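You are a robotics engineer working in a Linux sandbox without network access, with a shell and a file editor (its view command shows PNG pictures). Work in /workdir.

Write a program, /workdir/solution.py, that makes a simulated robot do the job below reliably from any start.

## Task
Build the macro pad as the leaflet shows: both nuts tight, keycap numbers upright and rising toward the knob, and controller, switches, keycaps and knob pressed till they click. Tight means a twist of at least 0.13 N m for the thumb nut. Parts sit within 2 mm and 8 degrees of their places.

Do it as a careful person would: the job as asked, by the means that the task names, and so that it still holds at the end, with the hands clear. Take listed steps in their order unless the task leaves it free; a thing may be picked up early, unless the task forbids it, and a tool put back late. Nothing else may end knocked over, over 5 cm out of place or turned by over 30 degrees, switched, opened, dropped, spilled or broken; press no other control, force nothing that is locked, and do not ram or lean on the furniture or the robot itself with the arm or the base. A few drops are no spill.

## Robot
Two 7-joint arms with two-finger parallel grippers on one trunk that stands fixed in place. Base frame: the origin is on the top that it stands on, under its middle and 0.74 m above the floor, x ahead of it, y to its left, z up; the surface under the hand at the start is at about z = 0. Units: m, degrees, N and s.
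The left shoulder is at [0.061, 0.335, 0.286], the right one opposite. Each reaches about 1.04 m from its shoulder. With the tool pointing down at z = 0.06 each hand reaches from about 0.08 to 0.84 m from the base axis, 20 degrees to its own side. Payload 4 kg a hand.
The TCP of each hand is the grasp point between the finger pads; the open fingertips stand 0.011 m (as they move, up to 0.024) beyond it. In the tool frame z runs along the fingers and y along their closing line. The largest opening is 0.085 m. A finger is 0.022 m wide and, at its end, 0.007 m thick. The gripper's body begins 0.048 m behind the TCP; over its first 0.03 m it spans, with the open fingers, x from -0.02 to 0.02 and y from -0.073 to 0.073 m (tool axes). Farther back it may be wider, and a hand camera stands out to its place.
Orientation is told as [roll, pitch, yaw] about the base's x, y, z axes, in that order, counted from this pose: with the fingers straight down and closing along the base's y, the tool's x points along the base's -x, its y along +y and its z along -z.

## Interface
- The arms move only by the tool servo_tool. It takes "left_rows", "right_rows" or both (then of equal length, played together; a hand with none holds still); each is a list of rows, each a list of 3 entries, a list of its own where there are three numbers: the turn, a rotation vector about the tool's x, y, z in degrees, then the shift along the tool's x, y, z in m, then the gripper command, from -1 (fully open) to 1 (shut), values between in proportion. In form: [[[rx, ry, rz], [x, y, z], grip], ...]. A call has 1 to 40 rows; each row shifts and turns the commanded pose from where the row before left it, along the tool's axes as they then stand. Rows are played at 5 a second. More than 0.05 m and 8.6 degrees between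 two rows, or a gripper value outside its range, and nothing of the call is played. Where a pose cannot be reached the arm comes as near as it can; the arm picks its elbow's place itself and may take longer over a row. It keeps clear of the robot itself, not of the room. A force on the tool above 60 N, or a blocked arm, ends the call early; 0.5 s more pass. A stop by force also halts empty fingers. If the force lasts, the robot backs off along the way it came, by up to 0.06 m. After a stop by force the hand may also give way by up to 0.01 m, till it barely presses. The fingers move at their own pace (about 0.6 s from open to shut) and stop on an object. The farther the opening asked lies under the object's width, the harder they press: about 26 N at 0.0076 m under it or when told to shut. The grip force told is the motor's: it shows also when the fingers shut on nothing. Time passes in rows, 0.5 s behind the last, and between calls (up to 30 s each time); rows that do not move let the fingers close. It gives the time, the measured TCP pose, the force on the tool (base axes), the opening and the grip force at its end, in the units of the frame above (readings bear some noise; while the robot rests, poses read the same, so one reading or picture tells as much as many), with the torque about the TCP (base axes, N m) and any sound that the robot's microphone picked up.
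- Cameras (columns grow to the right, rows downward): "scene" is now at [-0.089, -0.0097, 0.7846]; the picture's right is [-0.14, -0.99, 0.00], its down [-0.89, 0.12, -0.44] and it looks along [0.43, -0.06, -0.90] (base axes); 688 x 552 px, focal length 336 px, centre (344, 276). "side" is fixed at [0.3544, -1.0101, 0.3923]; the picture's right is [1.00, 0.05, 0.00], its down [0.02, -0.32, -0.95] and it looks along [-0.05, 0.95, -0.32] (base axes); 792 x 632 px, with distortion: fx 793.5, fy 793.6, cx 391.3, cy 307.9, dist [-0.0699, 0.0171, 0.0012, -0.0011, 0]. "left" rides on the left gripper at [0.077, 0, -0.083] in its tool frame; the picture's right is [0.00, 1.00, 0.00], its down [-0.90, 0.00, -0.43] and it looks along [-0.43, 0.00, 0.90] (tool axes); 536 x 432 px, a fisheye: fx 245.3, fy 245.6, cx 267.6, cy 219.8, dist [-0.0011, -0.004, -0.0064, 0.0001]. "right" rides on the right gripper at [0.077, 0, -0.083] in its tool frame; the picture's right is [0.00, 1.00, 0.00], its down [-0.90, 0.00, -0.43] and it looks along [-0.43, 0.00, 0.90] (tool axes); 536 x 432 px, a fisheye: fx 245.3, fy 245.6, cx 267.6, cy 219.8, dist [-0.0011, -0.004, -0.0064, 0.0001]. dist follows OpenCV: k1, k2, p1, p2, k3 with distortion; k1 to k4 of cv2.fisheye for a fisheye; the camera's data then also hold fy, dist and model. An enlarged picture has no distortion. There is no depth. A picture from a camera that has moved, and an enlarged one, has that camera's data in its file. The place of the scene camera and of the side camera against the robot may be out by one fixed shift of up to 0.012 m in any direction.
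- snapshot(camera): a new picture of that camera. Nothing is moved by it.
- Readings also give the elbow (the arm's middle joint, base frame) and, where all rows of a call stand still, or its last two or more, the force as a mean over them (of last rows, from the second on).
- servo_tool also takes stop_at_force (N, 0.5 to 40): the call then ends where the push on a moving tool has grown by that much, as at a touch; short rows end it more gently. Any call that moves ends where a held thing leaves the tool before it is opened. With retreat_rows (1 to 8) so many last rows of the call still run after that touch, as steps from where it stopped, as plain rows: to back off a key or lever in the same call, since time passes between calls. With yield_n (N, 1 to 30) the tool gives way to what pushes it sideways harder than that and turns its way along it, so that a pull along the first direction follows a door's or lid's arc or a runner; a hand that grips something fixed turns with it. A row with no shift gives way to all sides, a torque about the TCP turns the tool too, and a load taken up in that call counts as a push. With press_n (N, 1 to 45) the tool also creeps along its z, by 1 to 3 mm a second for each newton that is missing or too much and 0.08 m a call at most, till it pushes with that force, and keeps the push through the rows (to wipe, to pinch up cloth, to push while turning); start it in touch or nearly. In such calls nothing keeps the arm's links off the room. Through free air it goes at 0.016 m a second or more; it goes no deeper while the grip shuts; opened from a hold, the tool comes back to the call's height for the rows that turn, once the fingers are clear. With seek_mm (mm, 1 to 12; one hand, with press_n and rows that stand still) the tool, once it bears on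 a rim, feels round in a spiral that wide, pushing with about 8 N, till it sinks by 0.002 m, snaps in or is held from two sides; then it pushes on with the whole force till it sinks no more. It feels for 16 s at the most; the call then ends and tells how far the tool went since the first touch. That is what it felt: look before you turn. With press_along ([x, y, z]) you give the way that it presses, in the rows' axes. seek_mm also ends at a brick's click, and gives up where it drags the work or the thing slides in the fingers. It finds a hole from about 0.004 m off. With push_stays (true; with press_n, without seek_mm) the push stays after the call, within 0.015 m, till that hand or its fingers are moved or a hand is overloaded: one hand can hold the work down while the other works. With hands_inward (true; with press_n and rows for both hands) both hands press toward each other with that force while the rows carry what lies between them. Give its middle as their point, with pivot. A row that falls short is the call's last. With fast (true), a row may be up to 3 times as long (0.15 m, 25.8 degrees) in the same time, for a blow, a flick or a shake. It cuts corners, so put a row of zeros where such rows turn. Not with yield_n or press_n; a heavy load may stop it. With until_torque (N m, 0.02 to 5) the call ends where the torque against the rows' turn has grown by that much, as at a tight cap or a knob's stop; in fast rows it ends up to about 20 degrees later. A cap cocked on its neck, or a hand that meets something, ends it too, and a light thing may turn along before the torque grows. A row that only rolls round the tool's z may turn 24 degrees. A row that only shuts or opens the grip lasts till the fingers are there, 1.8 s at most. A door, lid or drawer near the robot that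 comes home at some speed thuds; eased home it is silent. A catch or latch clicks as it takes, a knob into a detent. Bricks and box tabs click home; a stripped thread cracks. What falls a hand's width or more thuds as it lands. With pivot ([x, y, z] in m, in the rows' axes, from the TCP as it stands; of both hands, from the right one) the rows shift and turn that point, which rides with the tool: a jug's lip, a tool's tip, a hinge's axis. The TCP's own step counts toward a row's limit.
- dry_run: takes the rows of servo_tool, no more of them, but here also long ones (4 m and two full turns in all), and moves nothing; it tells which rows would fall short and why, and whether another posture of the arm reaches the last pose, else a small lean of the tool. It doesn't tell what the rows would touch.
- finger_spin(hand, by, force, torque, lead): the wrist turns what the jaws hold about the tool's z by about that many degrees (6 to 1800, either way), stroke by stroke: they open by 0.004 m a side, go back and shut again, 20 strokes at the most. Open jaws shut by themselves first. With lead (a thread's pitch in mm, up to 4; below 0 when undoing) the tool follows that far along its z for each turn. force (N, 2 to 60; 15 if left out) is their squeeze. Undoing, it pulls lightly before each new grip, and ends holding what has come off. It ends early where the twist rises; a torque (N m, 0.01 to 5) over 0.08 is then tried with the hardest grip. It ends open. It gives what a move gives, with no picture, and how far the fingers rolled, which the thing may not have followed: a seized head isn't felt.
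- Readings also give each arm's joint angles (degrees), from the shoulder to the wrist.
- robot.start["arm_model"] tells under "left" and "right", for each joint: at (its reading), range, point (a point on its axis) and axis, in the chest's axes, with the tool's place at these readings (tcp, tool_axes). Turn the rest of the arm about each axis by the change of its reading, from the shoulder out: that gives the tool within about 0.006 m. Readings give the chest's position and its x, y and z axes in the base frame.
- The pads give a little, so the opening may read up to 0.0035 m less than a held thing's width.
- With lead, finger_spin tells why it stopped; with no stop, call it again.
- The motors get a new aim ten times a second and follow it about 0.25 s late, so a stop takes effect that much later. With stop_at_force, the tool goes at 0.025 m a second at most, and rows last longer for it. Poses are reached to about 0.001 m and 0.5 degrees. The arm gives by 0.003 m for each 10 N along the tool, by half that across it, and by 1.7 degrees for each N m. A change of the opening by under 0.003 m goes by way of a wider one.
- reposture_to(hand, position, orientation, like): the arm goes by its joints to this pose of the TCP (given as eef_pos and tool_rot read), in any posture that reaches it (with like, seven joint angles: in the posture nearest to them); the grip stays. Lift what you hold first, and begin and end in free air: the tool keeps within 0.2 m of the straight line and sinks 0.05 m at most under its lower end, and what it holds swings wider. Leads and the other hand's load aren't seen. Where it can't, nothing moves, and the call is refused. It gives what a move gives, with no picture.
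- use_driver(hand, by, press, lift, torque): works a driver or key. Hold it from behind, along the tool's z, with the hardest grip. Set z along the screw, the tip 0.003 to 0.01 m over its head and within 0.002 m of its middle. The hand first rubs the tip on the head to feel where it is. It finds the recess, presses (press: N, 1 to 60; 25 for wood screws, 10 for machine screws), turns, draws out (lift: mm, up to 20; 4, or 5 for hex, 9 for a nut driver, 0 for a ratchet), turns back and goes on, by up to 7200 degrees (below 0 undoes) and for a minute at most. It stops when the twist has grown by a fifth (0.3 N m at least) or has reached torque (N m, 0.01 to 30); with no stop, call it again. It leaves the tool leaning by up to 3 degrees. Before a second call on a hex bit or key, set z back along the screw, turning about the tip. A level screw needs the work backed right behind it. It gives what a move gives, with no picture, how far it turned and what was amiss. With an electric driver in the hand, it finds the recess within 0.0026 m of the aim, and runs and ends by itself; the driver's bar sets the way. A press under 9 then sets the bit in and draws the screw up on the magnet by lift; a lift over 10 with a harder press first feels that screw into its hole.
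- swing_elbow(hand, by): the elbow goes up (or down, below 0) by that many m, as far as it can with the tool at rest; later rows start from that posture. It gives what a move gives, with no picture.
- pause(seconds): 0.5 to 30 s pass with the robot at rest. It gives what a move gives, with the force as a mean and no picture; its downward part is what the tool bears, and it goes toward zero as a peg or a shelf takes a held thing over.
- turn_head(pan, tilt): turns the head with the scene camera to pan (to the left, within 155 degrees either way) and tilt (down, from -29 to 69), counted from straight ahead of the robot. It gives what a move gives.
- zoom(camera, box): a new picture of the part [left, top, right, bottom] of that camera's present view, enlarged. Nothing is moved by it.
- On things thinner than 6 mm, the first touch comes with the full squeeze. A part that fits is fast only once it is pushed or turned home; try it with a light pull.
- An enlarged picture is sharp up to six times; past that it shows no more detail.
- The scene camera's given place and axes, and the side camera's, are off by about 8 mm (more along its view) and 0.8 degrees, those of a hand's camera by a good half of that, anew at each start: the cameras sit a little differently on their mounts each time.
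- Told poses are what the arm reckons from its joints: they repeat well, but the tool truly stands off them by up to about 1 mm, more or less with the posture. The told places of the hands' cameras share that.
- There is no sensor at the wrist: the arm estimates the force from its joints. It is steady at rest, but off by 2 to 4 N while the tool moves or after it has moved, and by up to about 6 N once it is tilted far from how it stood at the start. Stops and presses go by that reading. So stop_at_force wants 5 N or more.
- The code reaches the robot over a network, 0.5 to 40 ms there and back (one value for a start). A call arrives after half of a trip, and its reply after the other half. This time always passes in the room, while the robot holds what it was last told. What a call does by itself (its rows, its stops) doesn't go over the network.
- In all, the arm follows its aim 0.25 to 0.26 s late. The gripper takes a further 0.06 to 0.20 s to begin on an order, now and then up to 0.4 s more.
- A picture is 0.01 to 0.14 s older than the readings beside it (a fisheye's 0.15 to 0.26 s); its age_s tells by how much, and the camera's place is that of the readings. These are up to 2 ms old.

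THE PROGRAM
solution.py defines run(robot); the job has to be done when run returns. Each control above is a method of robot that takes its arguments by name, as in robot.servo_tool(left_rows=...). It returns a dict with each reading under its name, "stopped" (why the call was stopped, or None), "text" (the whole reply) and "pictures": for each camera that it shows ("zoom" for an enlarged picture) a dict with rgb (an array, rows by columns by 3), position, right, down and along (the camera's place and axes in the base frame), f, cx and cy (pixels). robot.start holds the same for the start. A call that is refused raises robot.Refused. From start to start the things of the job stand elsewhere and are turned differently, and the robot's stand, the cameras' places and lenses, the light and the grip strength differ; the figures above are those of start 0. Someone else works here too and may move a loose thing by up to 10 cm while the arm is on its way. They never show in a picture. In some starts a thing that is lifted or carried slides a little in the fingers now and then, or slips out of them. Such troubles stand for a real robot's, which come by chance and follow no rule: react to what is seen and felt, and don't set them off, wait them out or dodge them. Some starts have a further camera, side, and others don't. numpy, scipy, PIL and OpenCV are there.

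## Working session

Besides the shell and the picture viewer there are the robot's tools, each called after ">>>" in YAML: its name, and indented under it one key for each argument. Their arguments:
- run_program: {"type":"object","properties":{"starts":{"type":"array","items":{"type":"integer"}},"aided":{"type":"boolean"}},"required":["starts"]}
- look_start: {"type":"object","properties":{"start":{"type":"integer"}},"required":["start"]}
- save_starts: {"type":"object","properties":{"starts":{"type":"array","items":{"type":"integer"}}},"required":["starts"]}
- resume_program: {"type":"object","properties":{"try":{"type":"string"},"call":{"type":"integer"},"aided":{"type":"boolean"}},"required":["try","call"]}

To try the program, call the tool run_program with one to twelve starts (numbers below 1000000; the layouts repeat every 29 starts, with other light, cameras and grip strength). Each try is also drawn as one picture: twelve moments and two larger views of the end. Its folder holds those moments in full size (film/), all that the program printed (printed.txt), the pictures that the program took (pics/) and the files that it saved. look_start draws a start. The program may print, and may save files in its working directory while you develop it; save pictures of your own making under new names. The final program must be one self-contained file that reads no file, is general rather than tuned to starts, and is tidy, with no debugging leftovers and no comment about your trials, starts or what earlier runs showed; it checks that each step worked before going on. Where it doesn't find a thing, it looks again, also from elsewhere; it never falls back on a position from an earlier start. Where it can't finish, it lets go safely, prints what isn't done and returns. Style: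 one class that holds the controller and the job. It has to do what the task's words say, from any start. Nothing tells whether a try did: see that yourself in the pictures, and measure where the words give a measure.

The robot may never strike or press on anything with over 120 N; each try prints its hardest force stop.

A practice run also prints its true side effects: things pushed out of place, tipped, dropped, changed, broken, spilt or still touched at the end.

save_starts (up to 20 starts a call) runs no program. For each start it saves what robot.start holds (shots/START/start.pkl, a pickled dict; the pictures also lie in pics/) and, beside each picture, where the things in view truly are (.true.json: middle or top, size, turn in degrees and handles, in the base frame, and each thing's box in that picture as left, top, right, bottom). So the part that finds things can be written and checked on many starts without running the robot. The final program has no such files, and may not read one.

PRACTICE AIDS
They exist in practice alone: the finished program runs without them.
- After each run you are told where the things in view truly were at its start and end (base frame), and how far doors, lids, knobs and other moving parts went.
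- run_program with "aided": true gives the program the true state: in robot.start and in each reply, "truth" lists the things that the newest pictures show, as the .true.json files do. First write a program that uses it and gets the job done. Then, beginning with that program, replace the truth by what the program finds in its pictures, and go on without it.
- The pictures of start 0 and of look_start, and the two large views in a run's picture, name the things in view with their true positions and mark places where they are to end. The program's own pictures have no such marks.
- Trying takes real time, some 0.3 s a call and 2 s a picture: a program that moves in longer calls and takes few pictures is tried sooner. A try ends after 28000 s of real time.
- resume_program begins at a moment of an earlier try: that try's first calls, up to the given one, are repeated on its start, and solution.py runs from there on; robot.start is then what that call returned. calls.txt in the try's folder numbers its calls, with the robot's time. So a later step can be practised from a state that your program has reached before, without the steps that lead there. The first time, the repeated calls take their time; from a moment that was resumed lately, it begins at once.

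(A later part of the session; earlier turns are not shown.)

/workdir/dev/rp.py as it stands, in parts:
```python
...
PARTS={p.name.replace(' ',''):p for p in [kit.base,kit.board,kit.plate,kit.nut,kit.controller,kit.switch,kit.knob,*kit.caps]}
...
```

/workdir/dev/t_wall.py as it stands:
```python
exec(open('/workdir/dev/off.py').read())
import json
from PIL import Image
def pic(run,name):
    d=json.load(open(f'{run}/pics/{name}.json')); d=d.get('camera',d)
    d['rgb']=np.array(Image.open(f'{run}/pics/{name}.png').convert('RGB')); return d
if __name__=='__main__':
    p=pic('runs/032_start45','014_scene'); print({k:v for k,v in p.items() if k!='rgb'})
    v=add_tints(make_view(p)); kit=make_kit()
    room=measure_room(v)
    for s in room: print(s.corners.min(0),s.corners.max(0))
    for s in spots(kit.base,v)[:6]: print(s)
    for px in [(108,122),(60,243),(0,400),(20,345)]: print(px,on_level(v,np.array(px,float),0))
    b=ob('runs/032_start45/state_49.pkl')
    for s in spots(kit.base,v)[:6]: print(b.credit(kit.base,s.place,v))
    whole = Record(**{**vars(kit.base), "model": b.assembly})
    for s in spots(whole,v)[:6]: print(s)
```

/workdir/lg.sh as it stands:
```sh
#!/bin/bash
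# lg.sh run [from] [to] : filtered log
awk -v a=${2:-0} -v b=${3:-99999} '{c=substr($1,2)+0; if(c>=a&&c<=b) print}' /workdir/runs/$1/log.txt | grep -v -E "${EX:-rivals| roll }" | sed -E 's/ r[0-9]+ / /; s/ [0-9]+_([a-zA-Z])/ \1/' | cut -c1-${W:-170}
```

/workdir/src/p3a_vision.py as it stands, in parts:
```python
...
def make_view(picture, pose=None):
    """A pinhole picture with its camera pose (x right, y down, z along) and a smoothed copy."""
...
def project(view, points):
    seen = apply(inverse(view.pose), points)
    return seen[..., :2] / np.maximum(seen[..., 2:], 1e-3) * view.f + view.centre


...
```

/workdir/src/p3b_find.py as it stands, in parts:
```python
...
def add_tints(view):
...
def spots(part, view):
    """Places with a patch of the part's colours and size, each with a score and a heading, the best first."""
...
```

>>> run_program:
  starts: [105,118,62,119,92,64,74,133,116,95,117,99]

```text
start 105: the program ran to its end; ended at 2646 s after 1882 calls; force stops 0; side effects: none; picture: runs/038_start105/film.png
truly, at the start (base frame, m): macro pad base middle [0.146, 0.086, 0.017], turned 70.0 degrees; circuit board middle [0.384, 0.177, 0.023], turned -95.0 degrees; switch plate middle [0.327, -0.067, 0.014], turned -69.0 degrees; thumb nut middle [0.419, -0.23, 0.006], turned 89.0 degrees; thumb nut middle [0.629, -0.235, 0.006], turned -179.0 degrees; blue controller middle [0.344, 0.447, 0.006], turned 101.0 degrees; key switch middle [0.35, 0.328, 0.008], turned 53.0 degrees; key switch middle [0.134, 0.262, 0.008], turned -57.0 degrees; key switch middle [0.455, 0.172, 0.008], turned -110.0 degrees; key switch middle [0.481, 0.299, 0.008], turned -74.0 degrees; key switch middle [0.406, 0.409, 0.008], turned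 64.0 degrees; key switch middle [0.214, 0.388, 0.008], turned 103.0 degrees; red keycap middle [0.434, -0.112, 0.006], turned -55.0 degrees; orange keycap middle [0.224, -0.102, 0.006], turned -59.0 degrees; yellow keycap middle [0.217, -0.318, 0.006], turned -59.0 degrees; green keycap middle [0.208, -0.225, 0.006], turned -172.0 degrees
truly, at the end (base frame, m): macro pad base middle [0.14, 0.088, 0.017], turned 67.0 degrees; circuit board middle [0.14, 0.087, 0.029], turned 67.0 degrees; switch plate middle [0.141, 0.088, 0.022], turned 67.0 degrees; thumb nut middle [0.105, 0.02, 0.03], turned 120.0 degrees; thumb nut middle [0.165, 0.159, 0.03], turned -145.0 degrees; blue controller middle [0.368, 0.483, 0.009], turned 114.0 degrees; key switch middle [0.161, 0.131, 0.026], turned 66.0 degrees; key switch middle [0.134, 0.08, 0.026], turned 67.0 degrees; key switch middle [0.131, 0.061, 0.026], turned 67.0 degrees; key switch middle [0.139, 0.099, 0.026], turned -114.0 degrees; key switch middle [0.149, 0.115, 0.026], turned 66.0 degrees; key switch middle [0.127, 0.042, 0.026], turned 67.0 degrees; red keycap middle [0.127, 0.042, 0.037], turned 67.0 degrees; orange keycap middle [0.131, 0.061, 0.037], turned 67.0 degrees; yellow keycap middle [0.134, 0.08, 0.037], turned 68.0 degrees; green keycap middle [0.139, 0.099, 0.037], turned 65.0 degrees
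FAILED controller the controller is nowhere to be seen
FAILED keycap F5 the keycap F5 is nowhere to be seen
The macro pad is built.

start 118: the program ran to its end; ended at 2749 s after 2011 calls; force stops 1, the hardest at 60 N; side effects: none; picture: runs/038_start118/film.png
truly, at the start (base frame, m): macro pad base middle [0.269, -0.031, 0.017], turned -89.0 degrees; circuit board middle [0.39, 0.079, 0.023], turned -90.0 degrees; switch plate middle [0.353, -0.165, 0.014], turned -90.0 degrees; thumb nut middle [0.38, -0.402, 0.006], turned 149.0 degrees; thumb nut middle [0.094, -0.075, 0.006], turned -163.0 degrees; blue controller middle [0.203, 0.372, 0.006], turned -133.0 degrees; key switch middle [0.131, -0.124, 0.008], turned -101.0 degrees; key switch middle [0.2, 0.103, 0.008], turned 51.0 degrees; key switch middle [0.352, 0.229, 0.008], turned 49.0 degrees; key switch middle [0.162, 0.139, 0.008], turned 2.0 degrees; key switch middle [0.169, -0.035, 0.008], turned 113.0 degrees; key switch middle [0.199, 0.051, 0.008], turned 45.0 degrees; red keycap middle [0.326, -0.303, 0.006], turned -67.0 degrees; orange keycap middle [0.385, -0.305, 0.006], turned 6.0 degrees; yellow keycap middle [0.193, -0.358, 0.006], turned -113.0 degrees; green keycap middle [0.463, -0.342, 0.006], turned -71.0 degrees
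truly, at the end (base frame, m): macro pad base middle [0.31, -0.032, 0.017], turned -109.0 degrees; circuit board middle [0.31, -0.032, 0.029], turned -109.0 degrees; switch plate middle [0.31, -0.032, 0.022], turned -109.0 degrees; thumb nut middle [0.339, 0.038, 0.03], turned -8.0 degrees; thumb nut middle [0.042, -0.013, 0.006], turned -163.0 degrees; blue controller middle [0.269, 0.048, 0.005], turned 96.0 degrees; key switch middle [0.293, -0.077, 0.026], turned -109.0 degrees; key switch middle [0.318, -0.005, 0.026], turned 72.0 degrees; key switch middle [0.313, -0.043, 0.026], turned 71.0 degrees; key switch middle [0.32, 0.015, 0.026], turned -20.0 degrees; key switch middle [0.316, -0.024, 0.026], turned -109.0 degrees; key switch middle [0.304, -0.06, 0.026], turned 72.0 degrees; red keycap middle [0.32, 0.015, 0.037], turned -109.0 degrees; orange keycap middle [0.318, -0.005, 0.037], turned -109.0 degrees; yellow keycap middle [0.316, -0.024, 0.037], turned -109.0 degrees; green keycap middle [0.313, -0.043, 0.037], turned -108.0 degrees
FAILED nut the nut would not go into its place
FAILED controller the controller is nowhere to be seen
The macro pad is built.

start 62: the program ran to its end; ended at 2138 s after 1645 calls; force stops 3, the hardest at 68 N; side effects: none; picture: runs/038_start62/film.png
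truly, at the start (base frame, m): macro pad base middle [0.311, 0.078, 0.017], turned -84.0 degrees; circuit board middle [0.423, 0.23, 0.023], turned -95.0 degrees; switch plate middle [0.403, -0.015, 0.014], turned -90.0 degrees; thumb nut middle [0.431, -0.327, 0.006], turned -47.0 degrees; thumb nut middle [0.357, -0.214, 0.006], turned -105.0 degrees; blue controller middle [0.13, 0.469, 0.006], turned -57.0 degrees; key switch middle [0.293, 0.514, 0.008], turned 117.0 degrees; key switch middle [0.325, 0.476, 0.008], turned 28.0 degrees; key switch middle [0.325, 0.246, 0.008], turned 78.0 degrees; key switch middle [0.182, 0.062, 0.008], turned -13.0 degrees; key switch middle [0.157, 0.235, 0.008], turned -52.0 degrees; key switch middle [0.223, 0.35, 0.008], turned -40.0 degrees; red keycap middle [0.196, -0.064, 0.006], turned -104.0 degrees; orange keycap middle [0.411, -0.168, 0.006], turned 138.0 degrees; yellow keycap middle [0.222, -0.156, 0.006], turned -68.0 degrees; green keycap middle [0.24, 0.191, 0.006], turned -109.0 degrees
truly, at the end (base frame, m): macro pad base middle [0.311, 0.078, 0.017], turned -85.0 degrees; circuit board middle [0.311, 0.078, 0.029], turned -85.0 degrees; switch plate middle [0.311, 0.078, 0.022], turned -85.0 degrees; thumb nut middle [0.323, 0.003, 0.03], turned -42.0 degrees; thumb nut middle [0.309, 0.154, 0.03], turned -98.0 degrees; blue controller middle [0.3, 0.189, 0.026], turned -85.0 degrees; key switch middle [0.301, 0.124, 0.026], turned 95.0 degrees; key switch middle [0.317, 0.049, 0.026], turned -84.0 degrees; key switch middle [0.314, 0.03, 0.026], turned 5.0 degrees; key switch middle [0.318, 0.069, 0.026], turned -85.0 degrees; key switch middle [0.313, 0.087, 0.026], turned -84.0 degrees; key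 switch middle [0.306, 0.106, 0.026], turned -84.0 degrees; red keycap middle [0.301, 0.124, 0.037], turned -83.0 degrees; orange keycap middle [0.306, 0.106, 0.037], turned -85.0 degrees; yellow keycap middle [0.313, 0.087, 0.037], turned -82.0 degrees; green keycap middle [0.318, 0.069, 0.037], turned -84.0 degrees
The macro pad is built.

start 119: the program ran to its end; ended at 4021 s after 2539 calls; force stops 0; side effects: none; picture: runs/038_start119/film.png
truly, at the start (base frame, m): macro pad base middle [0.247, -0.039, 0.017], turned -87.0 degrees; circuit board middle [0.358, 0.11, 0.023], turned -75.0 degrees; switch plate middle [0.375, -0.168, 0.014], turned -94.0 degrees; thumb nut middle [0.206, -0.484, 0.006], turned 141.0 degrees; thumb nut middle [0.163, -0.345, 0.006], turned -38.0 degrees; blue controller middle [0.082, 0.076, 0.006], turned -63.0 degrees; key switch middle [0.178, -0.06, 0.008], turned 117.0 degrees; key switch middle [0.124, 0.258, 0.008], turned -22.0 degrees; key switch middle [0.216, 0.303, 0.008], turned 102.0 degrees; key switch middle [0.437, 0.255, 0.008], turned 80.0 degrees; key switch middle [0.498, 0.288, 0.008], turned -175.0 degrees; key switch middle [0.069, 0.157, 0.008], turned -90.0 degrees; red keycap middle [0.342, -0.291, 0.006], turned -92.0 degrees; orange keycap middle [0.153, -0.301, 0.006], turned 31.0 degrees; yellow keycap middle [0.232, -0.37, 0.006], turned -112.0 degrees; green keycap middle [0.315, -0.085, 0.006], turned 169.0 degrees
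truly, at the end (base frame, m): macro pad base middle [0.236, -0.04, 0.017], turned -85.0 degrees; circuit board middle [0.236, -0.04, 0.029], turned -85.0 degrees; switch plate middle [0.236, -0.04, 0.022], turned -85.0 degrees; thumb nut middle [0.247, -0.115, 0.03], turned 85.0 degrees; thumb nut middle [0.234, 0.036, 0.03], turned -47.0 degrees; blue controller middle [0.227, 0.072, 0.026], turned -85.0 degrees; key switch middle [0.132, -0.049, 0.007], turned 95.0 degrees; key switch middle [0.238, -0.03, 0.026], turned 5.0 degrees; key switch middle [0.243, -0.049, 0.026], turned -86.0 degrees; key switch middle [0.241, -0.068, 0.026], turned -85.0 degrees; key switch middle [0.226, 0.007, 0.026], turned -85.0 degrees; key switch middle [0.231, -0.012, 0.026], turned 96.0 degrees; red keycap middle [0.226, 0.007, 0.037], turned -87.0 degrees; orange keycap middle [0.231, -0.012, 0.037], turned -84.0 degrees; yellow keycap middle [0.238, -0.03, 0.037], turned -85.0 degrees; green keycap middle [0.243, -0.049, 0.037], turned -85.0 degrees
FAILED switch the switch is nowhere to be seen
FAILED keycap F6 the keycap F6 is nowhere to be seen
The macro pad is built.

start 92: the program ran to its end; ended at 5099 s after 3119 calls; force stops 13, the hardest at 66 N; side effects: pad switch1 on the floor; picture: runs/038_start92/film.png
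truly, at the start (base frame, m): macro pad base middle [0.296, -0.065, 0.017], turned -92.0 degrees; circuit board middle [0.462, 0.265, 0.013], turned 0.0 degrees; switch plate middle [0.404, -0.138, 0.014], turned -77.0 degrees; thumb nut middle [0.193, -0.375, 0.006], turned 20.0 degrees; thumb nut middle [0.204, -0.271, 0.006], turned 117.0 degrees; blue controller middle [0.523, 0.35, 0.006], turned 48.0 degrees; key switch middle [0.123, 0.069, 0.008], turned -47.0 degrees; key switch middle [0.089, 0.115, 0.008], turned -133.0 degrees; key switch middle [0.226, 0.014, 0.008], turned 162.0 degrees; key switch middle [0.406, -0.023, 0.008], turned 170.0 degrees; key switch middle [0.473, 0.31, 0.008], turned 47.0 degrees; key switch middle [0.133, -0.057, 0.008], turned 50.0 degrees; red keycap middle [0.445, -0.277, 0.006], turned -72.0 degrees; orange keycap middle [0.363, -0.265, 0.006], turned 162.0 degrees; yellow keycap middle [0.45, -0.356, 0.006], turned -121.0 degrees; green keycap middle [0.395, -0.415, 0.006], turned -179.0 degrees
truly, at the end (base frame, m): macro pad base middle [0.298, -0.066, 0.017], turned -92.0 degrees; circuit board middle [0.298, -0.066, 0.029], turned -92.0 degrees; switch plate middle [0.299, -0.066, 0.022], turned -92.0 degrees; thumb nut middle [0.305, 0.01, 0.03], turned 94.0 degrees; thumb nut middle [0.301, -0.142, 0.03], turned 111.0 degrees; blue controller middle [0.302, 0.046, 0.026], turned -92.0 degrees; key switch middle [0.302, -0.057, 0.026], turned 178.0 degrees; key switch middle [-0.19, 0.545, -0.732], turned -44.0 degrees; key switch middle [0.304, -0.076, 0.026], turned -2.0 degrees; key switch middle [0.294, -0.018, 0.026], turned -92.0 degrees; key switch middle [0.301, -0.095, 0.026], turned 88.0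 degrees; key switch middle [0.298, -0.037, 0.026], turned 88.0 degrees; red keycap middle [0.294, -0.018, 0.037], turned -91.0 degrees; orange keycap middle [0.298, -0.037, 0.037], turned -91.0 degrees; yellow keycap middle [0.302, -0.057, 0.037], turned -93.0 degrees; green keycap middle [0.304, -0.076, 0.037], turned -93.0 degrees
FAILED switch the switch would not go into its place
FAILED switch the switch is nowhere to be seen
FAILED keycap F6 the keycap F6 is nowhere to be seen
The macro pad is built.

start 64: the program ran to its end; ended at 1814 s after 1425 calls; force stops 0; side effects: none; picture: runs/038_start64/film.png
truly, at the start (base frame, m): macro pad base middle [0.281, 0.083, 0.017], turned -91.0 degrees; circuit board middle [0.434, 0.241, 0.023], turned -77.0 degrees; switch plate middle [0.444, -0.025, 0.014], turned -112.0 degrees; thumb nut middle [0.374, -0.256, 0.006], turned 56.0 degrees; thumb nut middle [0.489, -0.22, 0.006], turned 46.0 degrees; blue controller middle [0.172, 0.264, 0.006], turned -119.0 degrees; key switch middle [0.546, 0.395, 0.008], turned -14.0 degrees; key switch middle [0.332, 0.374, 0.02], turned -121.0 degrees; key switch middle [0.319, 0.283, 0.008], turned 37.0 degrees; key switch middle [0.222, 0.164, 0.008], turned -144.0 degrees; key switch middle [0.222, 0.3, 0.008], turned -30.0 degrees; key switch middle [0.341, 0.512, 0.008], turned 168.0 degrees; red keycap middle [0.283, -0.188, 0.006], turned -86.0 degrees; orange keycap middle [0.237, -0.18, 0.006], turned 51.0 degrees; yellow keycap middle [0.35, -0.203, 0.006], turned -105.0 degrees; green keycap middle [0.513, -0.274, 0.006], turned -32.0 degrees
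truly, at the end (base frame, m): macro pad base middle [0.283, 0.087, 0.017], turned -90.0 degrees; circuit board middle [0.283, 0.087, 0.029], turned -90.0 degrees; switch plate middle [0.283, 0.087, 0.022], turned -90.0 degrees; thumb nut middle [0.288, 0.011, 0.03], turned 50.0 degrees; thumb nut middle [0.288, 0.163, 0.03], turned 100.0 degrees; blue controller middle [0.283, 0.199, 0.026], turned -90.0 degrees; key switch middle [0.286, 0.097, 0.026], turned -91.0 degrees; key switch middle [0.286, 0.058, 0.026], turned -91.0 degrees; key switch middle [0.281, 0.039, 0.026], turned -90.0 degrees; key switch middle [0.289, 0.078, 0.026], turned 90.0 degrees; key switch middle [0.281, 0.116, 0.026], turned 90.0 degrees; key switch middle [0.277, 0.135, 0.026], turned 90.0 degrees; red keycap middle [0.277, 0.135, 0.037], turned -90.0 degrees; orange keycap middle [0.281, 0.116, 0.037], turned -90.0 degrees; yellow keycap middle [0.286, 0.097, 0.037], turned -91.0 degrees; green keycap middle [0.289, 0.078, 0.037], turned -90.0 degrees
The macro pad is built.

start 74: the program ran to its end; ended at 1907 s after 1483 calls; force stops 0; side effects: none; picture: runs/038_start74/film.png
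truly, at the start (base frame, m): macro pad base middle [0.202, 0.21, 0.017], turned 171.0 degrees; circuit board middle [0.381, 0.343, 0.023], turned -92.0 degrees; switch plate middle [0.411, 0.036, 0.014], turned -103.0 degrees; thumb nut middle [0.438, -0.21, 0.006], turned 88.0 degrees; thumb nut middle [0.144, 0.095, 0.006], turned -19.0 degrees; blue controller middle [0.483, 0.387, 0.006], turned -169.0 degrees; key switch middle [0.2, 0.395, 0.008], turned 8.0 degrees; key switch middle [0.491, 0.314, 0.008], turned -179.0 degrees; key switch middle [0.259, 0.116, 0.008], turned -69.0 degrees; key switch middle [0.322, 0.514, 0.008], turned -135.0 degrees; key switch middle [0.142, 0.369, 0.008], turned -138.0 degrees; key switch middle [0.22, 0.286, 0.008], turned 6.0 degrees; red keycap middle [0.418, -0.13, 0.006], turned -105.0 degrees; orange keycap middle [0.293, -0.237, 0.006], turned -110.0 degrees; yellow keycap middle [0.21, -0.221, 0.006], turned -64.0 degrees; green keycap middle [0.251, -0.025, 0.006], turned -114.0 degrees
truly, at the end (base frame, m): macro pad base middle [0.201, 0.21, 0.017], turned 171.0 degrees; circuit board middle [0.201, 0.211, 0.029], turned 171.0 degrees; switch plate middle [0.201, 0.211, 0.022], turned 171.0 degrees; thumb nut middle [0.126, 0.218, 0.03], turned 171.0 degrees; thumb nut middle [0.276, 0.193, 0.03], turned -99.0 degrees; blue controller middle [0.312, 0.192, 0.026], turned 170.0 degrees; key switch middle [0.191, 0.207, 0.026], turned -9.0 degrees; key switch middle [0.249, 0.209, 0.026], turned -9.0 degrees; key switch middle [0.172, 0.213, 0.026], turned -9.0 degrees; key switch middle [0.229, 0.208, 0.026], turned 81.0 degrees; key switch middle [0.154, 0.221, 0.026], turned -9.0 degrees; key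 switch middle [0.21, 0.207, 0.026], turned -9.0 degrees; red keycap middle [0.249, 0.209, 0.037], turned 171.0 degrees; orange keycap middle [0.229, 0.208, 0.037], turned 171.0 degrees; yellow keycap middle [0.21, 0.207, 0.037], turned 171.0 degrees; green keycap middle [0.191, 0.207, 0.037], turned 171.0 degrees
The macro pad is built.

start 133: the program ran to its end; ended at 2106 s after 1691 calls; force stops 0; side effects: none; picture: runs/038_start133/film.png
truly, at the start (base frame, m): macro pad base middle [0.253, 0.078, 0.017], turned -93.0 degrees; circuit board middle [0.353, 0.215, 0.023], turned -90.0 degrees; switch plate middle [0.358, -0.08, 0.014], turned -78.0 degrees; thumb nut middle [0.334, -0.256, 0.006], turned -46.0 degrees; thumb nut middle [0.408, -0.247, 0.006], turned -46.0 degrees; blue controller middle [0.185, 0.435, 0.006], turned 63.0 degrees; key switch middle [0.077, 0.264, 0.008], turned -102.0 degrees; key switch middle [0.188, 0.222, 0.008], turned -133.0 degrees; key switch middle [0.424, 0.187, 0.008], turned 59.0 degrees; key switch middle [0.133, 0.104, 0.008], turned 28.0 degrees; key switch middle [0.167, 0.338, 0.008], turned 61.0 degrees; key switch middle [0.482, 0.281, 0.008], turned 104.0 degrees; red keycap middle [0.23, -0.109, 0.006], turned -88.0 degrees; orange keycap middle [0.202, -0.241, 0.006], turned -153.0 degrees; yellow keycap middle [0.331, -0.198, 0.006], turned -109.0 degrees; green keycap middle [0.175, -0.058, 0.006], turned 75.0 degrees
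truly, at the end (base frame, m): macro pad base middle [0.249, 0.076, 0.017], turned -92.0 degrees; circuit board middle [0.25, 0.076, 0.029], turned -91.0 degrees; switch plate middle [0.25, 0.075, 0.022], turned -92.0 degrees; thumb nut middle [0.256, 0.152, 0.03], turned 2.0 degrees; thumb nut middle [0.252, 0.0, 0.03], turned -113.0 degrees; blue controller middle [0.253, 0.188, 0.026], turned -92.0 degrees; key switch middle [0.252, 0.047, 0.026], turned -93.0 degrees; key switch middle [0.253, 0.085, 0.026], turned -91.0 degrees; key switch middle [0.247, 0.028, 0.026], turned -92.0 degrees; key switch middle [0.249, 0.104, 0.026], turned -92.0 degrees; key switch middle [0.256, 0.066, 0.026], turned -92.0 degrees; key switch middle [0.245, 0.123, 0.026], turned 88.0 degrees; red keycap middle [0.245, 0.123, 0.037], turned -92.0 degrees; orange keycap middle [0.249, 0.104, 0.037], turned -91.0 degrees; yellow keycap middle [0.253, 0.085, 0.037], turned -92.0 degrees; green keycap middle [0.256, 0.066, 0.037], turned -91.0 degrees
The macro pad is built.

start 116: the program ran to its end; ended at 3613 s after 2485 calls; force stops 0; side effects: pad knob is still touched; picture: runs/038_start116/film.png
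truly, at the start (base frame, m): macro pad base middle [0.133, -0.042, 0.017], turned -107.0 degrees; circuit board middle [0.299, -0.033, 0.018], turned 73.0 degrees; switch plate middle [0.359, -0.217, 0.014], turned -86.0 degrees; thumb nut middle [0.386, -0.333, 0.006], turned 161.0 degrees; thumb nut middle [0.488, -0.302, 0.006], turned -116.0 degrees; blue controller middle [0.43, 0.23, 0.006], turned 130.0 degrees; key switch middle [0.247, 0.158, 0.008], turned 179.0 degrees; key switch middle [0.056, 0.197, 0.008], turned -34.0 degrees; key switch middle [0.548, 0.287, 0.008], turned 10.0 degrees; key switch middle [0.229, 0.236, 0.02], turned 126.0 degrees; key switch middle [0.179, 0.16, 0.008], turned -19.0 degrees; key switch middle [0.219, 0.118, 0.008], turned 138.0 degrees; red keycap middle [0.287, -0.187, 0.006], turned -81.0 degrees; orange keycap middle [0.211, -0.36, 0.006], turned -110.0 degrees; yellow keycap middle [0.227, -0.217, 0.006], turned -123.0 degrees; green keycap middle [0.355, -0.106, 0.006], turned 79.0 degrees
truly, at the end (base frame, m): macro pad base middle [0.19, -0.017, 0.017], turned -147.0 degrees; circuit board middle [0.19, -0.017, 0.029], turned -147.0 degrees; switch plate middle [0.19, -0.018, 0.022], turned -147.0 degrees; thumb nut middle [0.253, -0.086, 0.008], turned -60.0 degrees; thumb nut middle [0.257, 0.02, 0.03], turned -129.0 degrees; blue controller middle [0.284, 0.042, 0.026], turned -148.0 degrees; key switch middle [0.149, -0.041, 0.026], turned -147.0 degrees; key switch middle [0.2, -0.015, 0.026], turned 33.0 degrees; key switch middle [0.185, -0.028, 0.026], turned -147.0 degrees; key switch middle [0.167, -0.035, 0.026], turned -57.0 degrees; key switch middle [0.213, 0.0, 0.026], turned -147.0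 degrees; key switch middle [0.165, -0.081, 0.007], turned -41.0 degrees; red keycap middle [0.227, 0.013, 0.03], turned -149.0 degrees; orange keycap middle [0.213, 0.0, 0.037], turned -147.0 degrees; yellow keycap middle [0.2, -0.015, 0.037], turned -147.0 degrees; green keycap middle [0.185, -0.028, 0.037], turned -147.0 degrees
FAILED nut the nut would not go into its place
FAILED keycap F1 the keycap F1 is nowhere to be seen
FAILED knob there is no free place to put the knob down
Cannot go on: there is no free place to put the knob down.
Cannot go on: there is no free place to put the knob down.
Not fitted: knob.

start 95: the program ran to its end; ended at 1895 s after 1439 calls; force stops 0; side effects: none; picture: runs/038_start95/film.png
truly, at the start (base frame, m): macro pad base middle [0.22, 0.137, 0.017], turned 7.0 degrees; circuit board middle [0.399, 0.169, 0.023], turned -90.0 degrees; switch plate middle [0.4, -0.106, 0.014], turned -79.0 degrees; thumb nut middle [0.399, -0.324, 0.006], turned 90.0 degrees; thumb nut middle [0.144, -0.326, 0.006], turned 99.0 degrees; blue controller middle [0.459, 0.329, 0.006], turned -44.0 degrees; key switch middle [0.489, 0.237, 0.008], turned 102.0 degrees; key switch middle [0.352, 0.368, 0.008], turned -170.0 degrees; key switch middle [0.215, 0.221, 0.008], turned 81.0 degrees; key switch middle [0.335, -0.014, 0.008], turned 120.0 degrees; key switch middle [0.283, 0.311, 0.02], turned -49.0 degrees; key switch middle [0.262, 0.368, 0.008], turned 102.0 degrees; red keycap middle [0.258, -0.176, 0.006], turned -53.0 degrees; orange keycap middle [0.372, -0.401, 0.006], turned 24.0 degrees; yellow keycap middle [0.36, -0.326, 0.006], turned -96.0 degrees; green keycap middle [0.189, -0.031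, 0.006], turned 5.0 degrees
truly, at the end (base frame, m): macro pad base middle [0.221, 0.136, 0.017], turned 10.0 degrees; circuit board middle [0.221, 0.136, 0.029], turned 10.0 degrees; switch plate middle [0.221, 0.136, 0.022], turned 10.0 degrees; thumb nut middle [0.146, 0.127, 0.03], turned 88.0 degrees; thumb nut middle [0.295, 0.154, 0.03], turned 56.0 degrees; blue controller middle [0.111, 0.116, 0.026], turned 10.0 degrees; key switch middle [0.193, 0.129, 0.026], turned 10.0 degrees; key switch middle [0.175, 0.121, 0.026], turned -171.0 degrees; key switch middle [0.249, 0.143, 0.026], turned 10.0 degrees; key switch middle [0.23, 0.143, 0.026], turned 11.0 degrees; key switch middle [0.269, 0.142, 0.026], turned 10.0 degrees; key switch middle [0.211, 0.137, 0.026], turned 10.0 degrees; red keycap middle [0.175, 0.121, 0.037], turned 10.0 degrees; orange keycap middle [0.193, 0.129, 0.037], turned 9.0 degrees; yellow keycap middle [0.211, 0.137, 0.037], turned 9.0 degrees; green keycap middle [0.23, 0.143, 0.037], turned 10.0 degrees
The macro pad is built.

start 117: the program ran to its end; ended at 2554 s after 1996 calls; force stops 25, the hardest at 64 N; side effects: none; picture: runs/038_start117/film.png
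truly, at the start (base frame, m): macro pad base middle [0.292, -0.004, 0.017], turned -84.0 degrees; circuit board middle [0.199, 0.134, 0.011], turned 88.0 degrees; switch plate middle [0.403, -0.092, 0.014], turned -103.0 degrees; thumb nut middle [0.282, -0.173, 0.006], turned -90.0 degrees; thumb nut middle [0.403, -0.266, 0.006], turned 112.0 degrees; blue controller middle [0.266, 0.374, 0.006], turned 22.0 degrees; key switch middle [0.435, 0.047, 0.008], turned 34.0 degrees; key switch middle [0.197, -0.128, 0.008], turned -54.0 degrees; key switch middle [0.347, 0.228, 0.02], turned -16.0 degrees; key switch middle [0.355, 0.411, 0.008], turned -17.0 degrees; key switch middle [0.165, -0.053, 0.008], turned 132.0 degrees; key switch middle [0.462, 0.307, 0.008], turned -46.0 degrees; red keycap middle [0.218, -0.22, 0.006], turned -86.0 degrees; orange keycap middle [0.275, -0.291, 0.006], turned -87.0 degrees; yellow keycap middle [0.426, -0.227, 0.006], turned -85.0 degrees; green keycap middle [0.258, -0.343, 0.006], turned 92.0 degrees
truly, at the end (base frame, m): macro pad base middle [0.286, -0.002, 0.017], turned -87.0 degrees; circuit board middle [0.286, -0.002, 0.029], turned -87.0 degrees; switch plate middle [0.286, -0.002, 0.022], turned -87.0 degrees; thumb nut middle [0.287, 0.074, 0.03], turned -141.0 degrees; thumb nut middle [0.295, -0.078, 0.03], turned 60.0 degrees; blue controller middle [0.281, 0.11, 0.026], turned -88.0 degrees; key switch middle [0.29, -0.03, 0.026], turned -177.0 degrees; key switch middle [0.292, -0.011, 0.026], turned -87.0 degrees; key switch middle [0.282, 0.026, 0.026], turned 3.0 degrees; key switch middle [0.277, 0.045, 0.026], turned -87.0 degrees; key switch middle [0.286, -0.05, 0.026], turned 93.0 degrees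; key switch middle [0.288, 0.008, 0.025], turned 93.0 degrees; red keycap middle [0.277, 0.045, 0.037], turned -88.0 degrees; orange keycap middle [0.282, 0.026, 0.037], turned -87.0 degrees; yellow keycap middle [0.289, 0.008, 0.037], turned -87.0 degrees; green keycap middle [0.292, -0.011, 0.037], turned -88.0 degrees
FAILED switch the switch would not go into its place
The macro pad is built.

start 99: the program ran to its end; ended at 2027 s after 1458 calls; force stops 0; side effects: none; picture: runs/038_start99/film.png
truly, at the start (base frame, m): macro pad base middle [0.185, 0.079, 0.017], turned -90.0 degrees; circuit board middle [0.464, 0.441, 0.011], turned -2.0 degrees; switch plate middle [0.356, 0.056, 0.014], turned -81.0 degrees; thumb nut middle [0.302, -0.203, 0.006], turned 178.0 degrees; thumb nut middle [0.23, -0.242, 0.006], turned 69.0 degrees; blue controller middle [0.266, 0.586, 0.006], turned 11.0 degrees; key switch middle [0.139, 0.272, 0.008], turned 153.0 degrees; key switch middle [0.258, 0.242, 0.008], turned -55.0 degrees; key switch middle [0.312, 0.226, 0.008], turned 160.0 degrees; key switch middle [0.062, 0.223, 0.008], turned 89.0 degrees; key switch middle [0.185, 0.301, 0.008], turned 75.0 degrees; key switch middle [0.255, 0.165, 0.008], turned 143.0 degrees; red keycap middle [0.282, 0.022, 0.006], turned -50.0 degrees; orange keycap middle [0.273, 0.155, 0.006], turned 62.0 degrees; yellow keycap middle [0.319, -0.095, 0.006], turned -106.0 degrees; green keycap middle [0.098, 0.179, 0.006], turned 163.0 degrees
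truly, at the end (base frame, m): macro pad base middle [0.185, 0.078, 0.017], turned -92.0 degrees; circuit board middle [0.185, 0.077, 0.029], turned -92.0 degrees; switch plate middle [0.185, 0.077, 0.022], turned -92.0 degrees; thumb nut middle [0.188, 0.001, 0.03], turned 90.0 degrees; thumb nut middle [0.192, 0.153, 0.03], turned 72.0 degrees; blue controller middle [0.19, 0.189, 0.026], turned -92.0 degrees; key switch middle [0.188, 0.086, 0.026], turned -92.0 degrees; key switch middle [0.187, 0.048, 0.026], turned -93.0 degrees; key switch middle [0.181, 0.125, 0.026], turned 178.0 degrees; key switch middle [0.184, 0.106, 0.026], turned -92.0 degrees; key switch middle [0.181, 0.03, 0.026], turned 90.0 degrees; key switch middle [0.191, 0.067, 0.026], turned 89.0 degrees; red keycap middle [0.181, 0.125, 0.037], turned -91.0 degrees; orange keycap middle [0.184, 0.106, 0.037], turned -91.0 degrees; yellow keycap middle [0.188, 0.086, 0.037], turned -92.0 degrees; green keycap middle [0.191, 0.067, 0.037], turned -91.0 degrees
The macro pad is built.
```

```bash
cd /workdir; for s in 105 118 62 119 92 116 117; do echo "== $s"; grep -E "=====|STOP|FAILED" runs/038_start$s/log.txt | sed -E 's/ r[0-9]+ / /' | awk '/=====/{printf "%s:%s%s ",$1,$5,$6; next} {print "\n  " substr($0,1,125)}' | uniq | cut -c1-420 | head -32; echo; done 2>&1 | grep -v "^$" | grep -v "DROP" | cut -c1-260
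```

```text
== 105
c22:board 
c67:plate 
  c117 t166 STOP servo_tool stopped in row 3 (right hand): the held thing left the tool; the commanded pose is now the measured
c159:nut 
c683:nut c847:controller 
  c1044 t1352 FAILED controller the controller is nowhere to be seen
c1048:switch c1089:switch 
c1129:switch c1190:switch c1233:switch c1272:switch c1325:keycapF1 c1363:keycapF2 
c1422:keycapF3 c1467:keycapF4 c1510:keycapF5 
  c1726 t2428 FAILED keycap F5 the keycap F5 is nowhere to be seen
c1730:keycapF6 c1811:knob 
c1869:None 
== 118
c22:board 
c67:plate 
  c136 t168 STOP servo_tool stopped in row 1 (right hand): the force on the tool passed its limit at 60 N (the readings are fro
c193:nut 
c441:nut 
  c597 t796 STOP reposture_to stopped (left hand): the held thing left the tool; the commanded pose is now the measured one (([
  c674 t883 STOP servo_tool stopped in row 2 (right hand): the held thing left the tool; the commanded pose is now the measured
  c714 t933 STOP reposture_to stopped (right hand): the held thing left the tool; the commanded pose is now the measured one ((
  c846 t1080 STOP servo_tool stopped in row 3 (left hand): the held thing left the tool; the commanded pose is now the measured
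  c870 t1103 STOP reposture_to stopped (left hand): the held thing left the tool; the commanded pose is now the measured one ((
  c917 t1154 FAILED nut the nut would not go into its place
c922:controller 
  c1149 t1614 FAILED controller the controller is nowhere to be seen
c1153:switch c1211:switch 
c1358:switch c1407:switch c1448:switch c1536:switch c1579:keycapF1 c1635:keycapF2 
c1735:keycapF3 c1779:keycapF4 c1820:keycapF5 
c1872:keycapF6 c1958:knob c1998:None 
== 62
c21:board 
  c33 t51 STOP servo_tool stopped in row 2 (left hand): the held thing left the tool; the commanded pose is now the measured on
c87:plate 
c162:nut 
c301:nut c489:controller 
c569:switch c620:switch 
  c702 t932 STOP servo_tool stopped in row 1 (left hand): the force on the tool passed its limit at 64 N (the readings are from
  c714 t942 STOP servo_tool stopped in row 1 (left hand): the force on the tool passed its limit at 65 N (the readings are from
  c754 t997 STOP servo_tool stopped in row 1 (left hand): the force on the tool passed its limit at 68 N (the readings are from
  c759 t1001 STOP servo_tool stopped in row 1 (left hand): the held thing left the tool; the commanded pose is now the measured
c786:switch c854:switch c912:switch c973:switch c1113:keycapF1 c1171:keycapF2 
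  c1205 t1618 STOP reposture_to stopped (left hand): the held thing left the tool; the commanded pose is now the measured one (
c1300:keycapF3 c1355:keycapF4 c1397:keycapF5 
c1457:keycapF6 
  c1474 t1949 STOP reposture_to stopped (left hand): the held thing left the tool; the commanded pose is now the measured one (
c1578:knob 
  c1591 t2086 STOP servo_tool stopped in row 2 (right hand): the held thing left the tool; the commanded pose is now the measur
== 119
c21:board 
c66:plate 
c169:nut 
c366:nut c567:controller 
c605:switch c785:switch c825:switch c862:switch c902:switch c952:switch 
  c1446 t2311 FAILED switch the switch is nowhere to be seen
c1450:keycapF1 c1487:keycapF2 
c1618:keycapF3 c1676:keycapF4 c1719:keycapF5 
c1783:keycapF6 
  c2480 t3961 FAILED keycap F6 the keycap F6 is nowhere to be seen
c2484:knob c2526:None 
== 92
c21:board c177:plate 
c301:nut 
  c331 t503 STOP reposture_to stopped (left hand): the held thing left the tool; the commanded pose is now the measured one (([
c479:nut c635:controller 
c680:switch 
  c1031 t1405 STOP servo_tool stopped in row 1 (right hand): the force on the tool passed its limit at 60 N (the readings are f
  c1061 t1428 STOP reposture_to stopped (right hand): the held thing left the tool; the commanded pose is now the measured one 
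  c1098 t1476 STOP servo_tool stopped in row 1 (right hand): the force on the tool passed its limit at 60 N (the readings are f
  c1141 t1524 STOP servo_tool stopped in row 1 (right hand): the force on the tool passed its limit at 66 N (the readings are f
  c1153 t1534 STOP servo_tool stopped in row 1 (right hand): the force on the tool passed its limit at 62 N (the readings are f
  c1165 t1544 STOP servo_tool stopped in row 1 (right hand): the force on the tool passed its limit at 60 N (the readings are f
  c1321 t1746 FAILED switch the switch would not go into its place
c1326:switch 
c1363:switch c1432:switch c1522:switch c1564:switch 
  c2631 t4403 FAILED switch the switch is nowhere to be seen
c2636:keycapF1 c2672:keycapF2 
c2726:keycapF3 c2766:keycapF4 c2807:keycapF5 
c2852:keycapF6 
  c3047 t5026 FAILED keycap F6 the keycap F6 is nowhere to be seen
== 116
c21:board 
  c78 t124 STOP reposture_to stopped (left hand): the held thing left the tool; the commanded pose is now the measured one (([0
c124:plate 
c229:nut 
c410:nut 
  c856 t1161 FAILED nut the nut would not go into its place
c861:controller 
c1011:switch c1057:switch 
c1133:switch c1193:switch c1236:switch c1277:switch c1425:keycapF1 
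  c2072 t3063 FAILED keycap F1 the keycap F1 is nowhere to be seen
c2076:keycapF2 
c2176:keycapF3 c2216:keycapF4 c2257:keycapF5 
c2365:keycapF6 c2402:knob 
  c2457 t3580 FAILED knob there is no free place to put the knob down
== 117
c21:board 
c100:plate 
c155:nut 
c325:nut c466:controller c509:switch c554:switch 
c641:switch 
  c764 t1026 STOP servo_tool stopped in row 1 (left hand): the force on the tool passed its limit at 61 N (the readings are fro
  c1352 t1718 FAILED switch the switch would not go into its place
c1357:switch c1397:switch c1481:switch c1553:keycapF1 c1593:keycapF2 
c1640:keycapF3 c1701:keycapF4 c1743:keycapF5 
c1810:keycapF6 c1870:knob c1984:None 
```

```bash
cd /workdir; W=150 ./lg.sh 038_start105 847 1044 | grep -v via | head -40; echo; W=150 ./lg.sh 038_start105 1510 1730 | grep -v via | head -20
```

```text
c847 t944 pad 0.745 [0.69 -0.45 -1.35] [140.5 86.6 -1.8] yaw 67.0 tilt 0.1
c847 t944 seated 0.874 [0.0 0.6 0.6] yaw 13.5 tilt 0.1
c847 t944 off [0.04 0.56 0.59] 0.092 0
c847 t944 ===== 4 controller
c852 t954 controller 0.784 0.682 0.669 [344.2 447.1 0.1] yaw 101.0 tilt 0.3
c852 t954 grasp left seat (11 -10) 2 0.171 2.662 3.365 0.048 [-20 28 0 118 2 44 7]
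c856 t967 close 0.843 [343.1 448.1 -0.8] yaw 101.0 tilt 0.3
c858 t970 down None [0.21 0.01 -0.25] (1.800 0.700 1.700)
c859 t971 shut 0.018 21.300 (2.000 0.500 1.500)
c862 t977 STOP servo_tool DROP the held thing left the tool (([0.36 0.45 0.09] [-20.60 28.30 0.30 118 2.10 43.90 8.50]) ([0.40 -0.33 0.66] [1.60 -4.80
c871 t988 controller 0.161 -0.018 0.555 [373.6 -191.1 10.6] yaw -131.4 tilt 99.4
c885 t1001 controller 0.279 -0.013 0.565 [367.7 -199.3 12.1] yaw -166.8 tilt 175.7
c956 t1138 controller 0.241 0.090 0.677 [367.9 -181.7 9.3] yaw 6.5 tilt 14.6
c1044 t1352 FAILED controller the controller is nowhere to be seen

c1510 t2005 pad 0.622 [-0.20 -0.59 -0.06] [139.0 87.3 -0.4] yaw 66.8 tilt 0.0
c1510 t2005 seated 0.884 [0.1 0.0 0.7] yaw -1.3 tilt 0.2
c1510 t2005 off [0.11 0.01 0.71] 0.224 1.252
c1510 t2005 ===== 15 keycap F5
c1515 t2024 keycapF5 0.868 0.643 0.680 [367.6 -194.3 0.1] yaw 12.9 tilt 0.5
c1515 t2024 legend 0.371 [367.6 -194.3 0.1] yaw -77.1 tilt 0.5
c1515 t2024 grasp right seat (103 0) 0 0.688 0.154 0.790 0.046 [24 24 -0 124 1 31 78]
c1519 t2032 close 0.831 [366.1 -195.0 -0.2] yaw -77.1 tilt 0.2
c1522 t2036 down None [0.20 0.21 0.30] (2.100 0.400 1.300)
c1523 t2037 shut 0.017 22.000 (2.800 0.900 1.300)
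c1527 t2040 held 0.917 [-0.02 -0.04 0.31] [-0.03 0.45 0.12] 0.017
c1527 t2040 seating 0.408 0.002 0.030 [62 37 -25 104 21 44 149] 179.172
c1530 t2045 held 0.842 [-1.79 -0.49 0.26] [1.24 -0.08 0.40] 0.017
c1534 t2048 held 0.870 [0.08 0.04 -0.24] [-0.04 -0.02 -0.15] 0.017
c1534 t2048 pad 0.524 [1.96 1.28 0.28] [141.0 88.6 -0.1] yaw 67.1 tilt 0.1
c1535 t2052 STOP servo_tool DROP the held thing left the tool (([0.40 0.33 0.66] [1.30 -5 1.50 50.10 -0.10 105 90]) ([0.15 0.11 0.07] [61 40 -25.10 10
c1539 t2056 set in stopped in row 3 (right [2.41 6.16 8.81] (1.900 -0.700 3.100)
c1539 t2056 off [2.41 6.16 8.81] 0.882 0.099
c1546 t2063 pad 0.606 [0.80 0.02 -0.00] [141.8 88.6 -0.1] yaw 66.9 tilt 0.0
c1546 t2063 seated 0.326 [0.6 0.9 0.7] yaw -0.3 tilt 3.9
```

```bash
cd /workdir; W=150 ./lg.sh 038_start119 605 785 | grep -v via | head -44; echo;  W=130 ./lg.sh 038_start119 952 1446 | grep -E " switch " | awk '{print $1,$4,$5,$6,$7,$8,$9,$13}' | sort -k2 -n -r | head -12; echo;  W=130 ./lg.sh 038_start119 1783 2480 | grep -E " keycapF6 " | awk '{print $1,$4,$5,$6,$7,$8,$9,$13}' | sort -k2 -n -r | head -8
```

```text
c605 t804 pad 0.730 [0.16 -0.30 -0.49] [235.5 -40.8 -0.7] yaw -85.0 tilt 0.1
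c605 t804 seated 0.787 [-0.3 0.4 0.3] yaw -0.3 tilt 1.7
c605 t804 off [-0.28 0.39 0.35] 1.651 0.335
c605 t804 ===== 5 switch
c610 t813 switch 0.644 0.650 0.777 [498.1 286.9 8.3] yaw 94.8 tilt 30.2
c610 t813 grasp left seat (5 -10) 2 0.120 2.491 3.123 0.044 [4 41 0 92 -2 58 -8]
c614 t824 close 0.736 [497.5 288.7 7.6] yaw 94.9 tilt 31.2
c616 t828 down None [-0.08 0.18 -0.20] (-0.300 -2.000 -2.000)
c617 t829 shut 0.016 24.000 (0.000 -2.600 -2.000)
c622 t832 held 0.619 [0.40 -0.27 -0.56] [-7.05 2.31 -5.97] 0.016
c622 t832 seating 3.252 0.004 0.028 [82 31 0 117 29 42 -106] 159.790
c625 t839 held 0.589 [-0.25 -0.15 -0.92] [0.87 0.02 0.29] 0.016
c629 t842 held 0.661 [0.84 0.14 -0.38] [-0.33 0.60 -0.01] 0.016
c629 t842 pad 0.714 [0.00 1.64 0.42] [235.5 -39.2 -0.3] yaw -84.9 tilt 0.1
c631 t845 set in None [0.08 -0.33 5.99] (-0.800 -0.500 3.100)
c633 t846 held 0.607 [-0.36 -0.30 -0.25] [0.10 0.22 0.24] 0.016
c633 t846 off [-0.39 -0.07 6.16] 0.178 0.378
c648 t863 switch 0.648 0.656 0.676 [316.3 -21.2 8.0] yaw 124.1 tilt 30.9
c648 t863 grasp left seat (214 31) 2 0.780 0.272 0.897 0.040 [31 42 0 99 -33 58 138]
c652 t878 close 0.627 [317.1 -23.0 6.6] yaw 124.2 tilt 30.4
c655 t882 down None [-0.79 -0.22 0.01] (0.800 -1.200 0.300)
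c656 t883 shut 0.016 23.300 (0.200 -0.900 0.700)
c661 t886 held 0.637 [0.10 -0.68 -1.17] [-8.35 0.20 -0.31] 0.016
c661 t886 seating 3.766 0.004 0.033 [71 26 0 123 17 30 -0] 171.492
c665 t896 held 0.611 [0.19 0.44 -0.39] [0.08 -0.40 -0.02] 0.016
c669 t900 held 0.635 [0.44 0.17 -0.67] [-0.28 0.95 -0.43] 0.016
c669 t900 pad 0.740 [1.10 -1.16 -0.06] [236.6 -40.3 -0.4] yaw -84.7 tilt 0.1
c671 t902 set in None [-0.42 0.07 6.26] (1.700 -0.100 3.000)
c673 t903 held 0.596 [-0.20 -0.42 -0.07] [0.55 -0.32 0.41] 0.016
c673 t903 off [-0.12 0.82 6.38] 0.402 0.303
c688 t925 switch 0.649 0.586 0.673 [312.6 -23.2 8.0] yaw 116.5 tilt 30.2
c688 t925 grasp left seat (207 30) 2 0.780 0.297 0.597 0.040 [33 43 0 95 -29 62 139]
c692 t931 close 0.609 [313.9 -23.0 6.7] yaw 116.4 tilt 30.4
c694 t934 down None [-0.01 0.21 0.06] (1.700 -1.600 -1.000)
c695 t935 shut 0.016 23.600 (1.300 -1.700 -0.400)
c700 t939 held 0.690 [0.26 -0.66 -0.75] [-4.06 0.14 -0.24] 0.016
c700 t939 seating 0.738 0.004 0.038 [67 26 0 121 7 32 12] 176.026
c704 t948 held 0.633 [0.45 0.44 -0.70] [-1.27 -0.22 -0.57] 0.016
c708 t952 held 0.676 [0.15 0.09 -0.36] [-0.54 0.60 -0.59] 0.016
c708 t952 pad 0.742 [-0.00 0.32 -0.01] [236.6 -40.0 -0.4] yaw -84.7 tilt 0.1
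c710 t954 set in None [0.11 0.30 5.38] (-0.100 -1.600 1.400)
c712 t955 held 0.613 [0.05 0.01 -0.21] [0.40 -0.66 0.59] 0.016
c712 t955 off [0.34 -0.14 5.59] 0.478 0.470
c713 t956 seating 3.553 0.004 0.035 [68 26 0 122 10 31 9] 174.627

c1140 0.519 0.539 0.483 [349.0 -743.6 9.5] 138.8
c1069 0.497 0.350 0.385 [458.7 -11.1 8.1] 76.5
c1405 0.484 0.518 0.333 [463.4 -119.7 18.4] 125.1
c1404 0.439 0.510 0.333 [462.6 -109.7 17.9] 122.9
c1379 0.419 0.465 0.184 [230.5 -183.8 22.3] 133.4
c1030 0.405 0.735 0.184 [241.1 -44.7 27.3] 30.6
c1331 0.390 0.797 0.190 [227.6 -10.3 30.0] 37.5
c1388 0.382 0.233 0.392 [476.9 -172.4 29.2] 109.7
c1378 0.378 0.127 0.194 [215.6 -257.6 20.2] 139.1
c986 0.373 0.252 0.317 [488.6 -257.6 8.4] 112.1
c1293 0.368 0.505 0.200 [243.4 77.8 31.8] 138.7
c961 0.366 0.110 0.641 [341.5 -291.2 7.8] 27.5

c1788 0.860 0.642 0.643 [165.5 -252.7 0.1] 0.4
c2279 0.742 0.472 0.259 [236.7 -86.9 23.9] 0.1
c1963 0.733 0.496 0.262 [236.7 -87.3 24.6] 0.2
c2100 0.721 0.506 0.248 [238.8 -87.1 24.8] 3.4
```

```bash
cd /workdir; ls runs/038_start105/film | tail -4; ls runs/038_start105/pics | grep scene; ls runs/038_start119/pics | grep scene
```

```text
08_1821s.png
09_2072s.png
10_2320s.png
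11_2646s.png
000_scene.json
000_scene.png
015_scene.json
015_scene.png
1008_scene.json
1008_scene.png
1630_scene.json
1630_scene.png
1699_scene.json
1699_scene.png
935_scene.json
935_scene.png
000_scene.json
000_scene.png
014_scene.json
014_scene.png
1033_scene.json
1033_scene.png
1277_scene.json
1277_scene.png
1565_scene.json
1565_scene.png
1912_scene.json
1912_scene.png
1983_scene.json
1983_scene.png
2096_scene.json
2096_scene.png
2167_scene.json
2167_scene.png
2229_scene.json
2229_scene.png
2300_scene.json
2300_scene.png
231_scene.json
231_scene.png
2412_scene.json
2412_scene.png
2483_scene.json
2483_scene.png
414_scene.json
414_scene.png
```

```bash
cd /workdir; cat > dev/t_surv.py <<'E'
exec(open('/workdir/dev/rp.py').read())
def survey_at(run,n):
    L=sorted(glob.glob(run+'/pics/*_zoom.json'),key=lambda f:int(os.path.basename(f).split('_')[0]))
    L=[f for f in L if int(os.path.basename(f).split('_')[0])>n][:6]
    return [add_tints(make_view(pic(run,os.path.basename(f)[:-5]))) for f in L]
def crop(views,p,h=60,s=3):
    v=min(views,key=lambda v:np.abs(project(v,p)/v.size-0.5).max()); c=project(v,p)
    return v,cv2.resize(cv2.getRectSubPix(np.ascontiguousarray(v.rgb[:,:,::-1]),(2*h,2*h),tuple(map(float,c))),None,fx=s,fy=s,interpolation=cv2.INTER_CUBIC)
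if __name__=='__main__':
    ims=[]
    for run,n,p,name in [('105',935,(0.368,0.483,0.009),'controller'),('105',1630,(0.15,0.11,0.009),'keycapF5'),('119',1033,(0.132,-0.049,0.007),'switch'),('119',1912,(0.236,-0.087,0.03),'keycapF6')]:
        V=survey_at('runs/038_start'+run,n); v,im=crop(V,np.array(p)); ims.append(im)
        print(run,[(np.round(s.place[:2],3),round(s.score,2)) for s in spots(PARTS[name],v) if np.linalg.norm(s.place[:2]-p[:2])<0.06])
    cv2.imwrite('/tmp/m.png',np.hstack(ims))
E
python3 dev/t_surv.py
```

```text
105 [(array([0.345, 0.476]), 0.15), (array([0.345, 0.477]), 0.15)]
105 [(array([0.135, 0.126]), 0.32)]
119 [(array([ 0.114, -0.06 ]), 0.73)]
119 [(array([ 0.24 , -0.087]), 0.65)]
```

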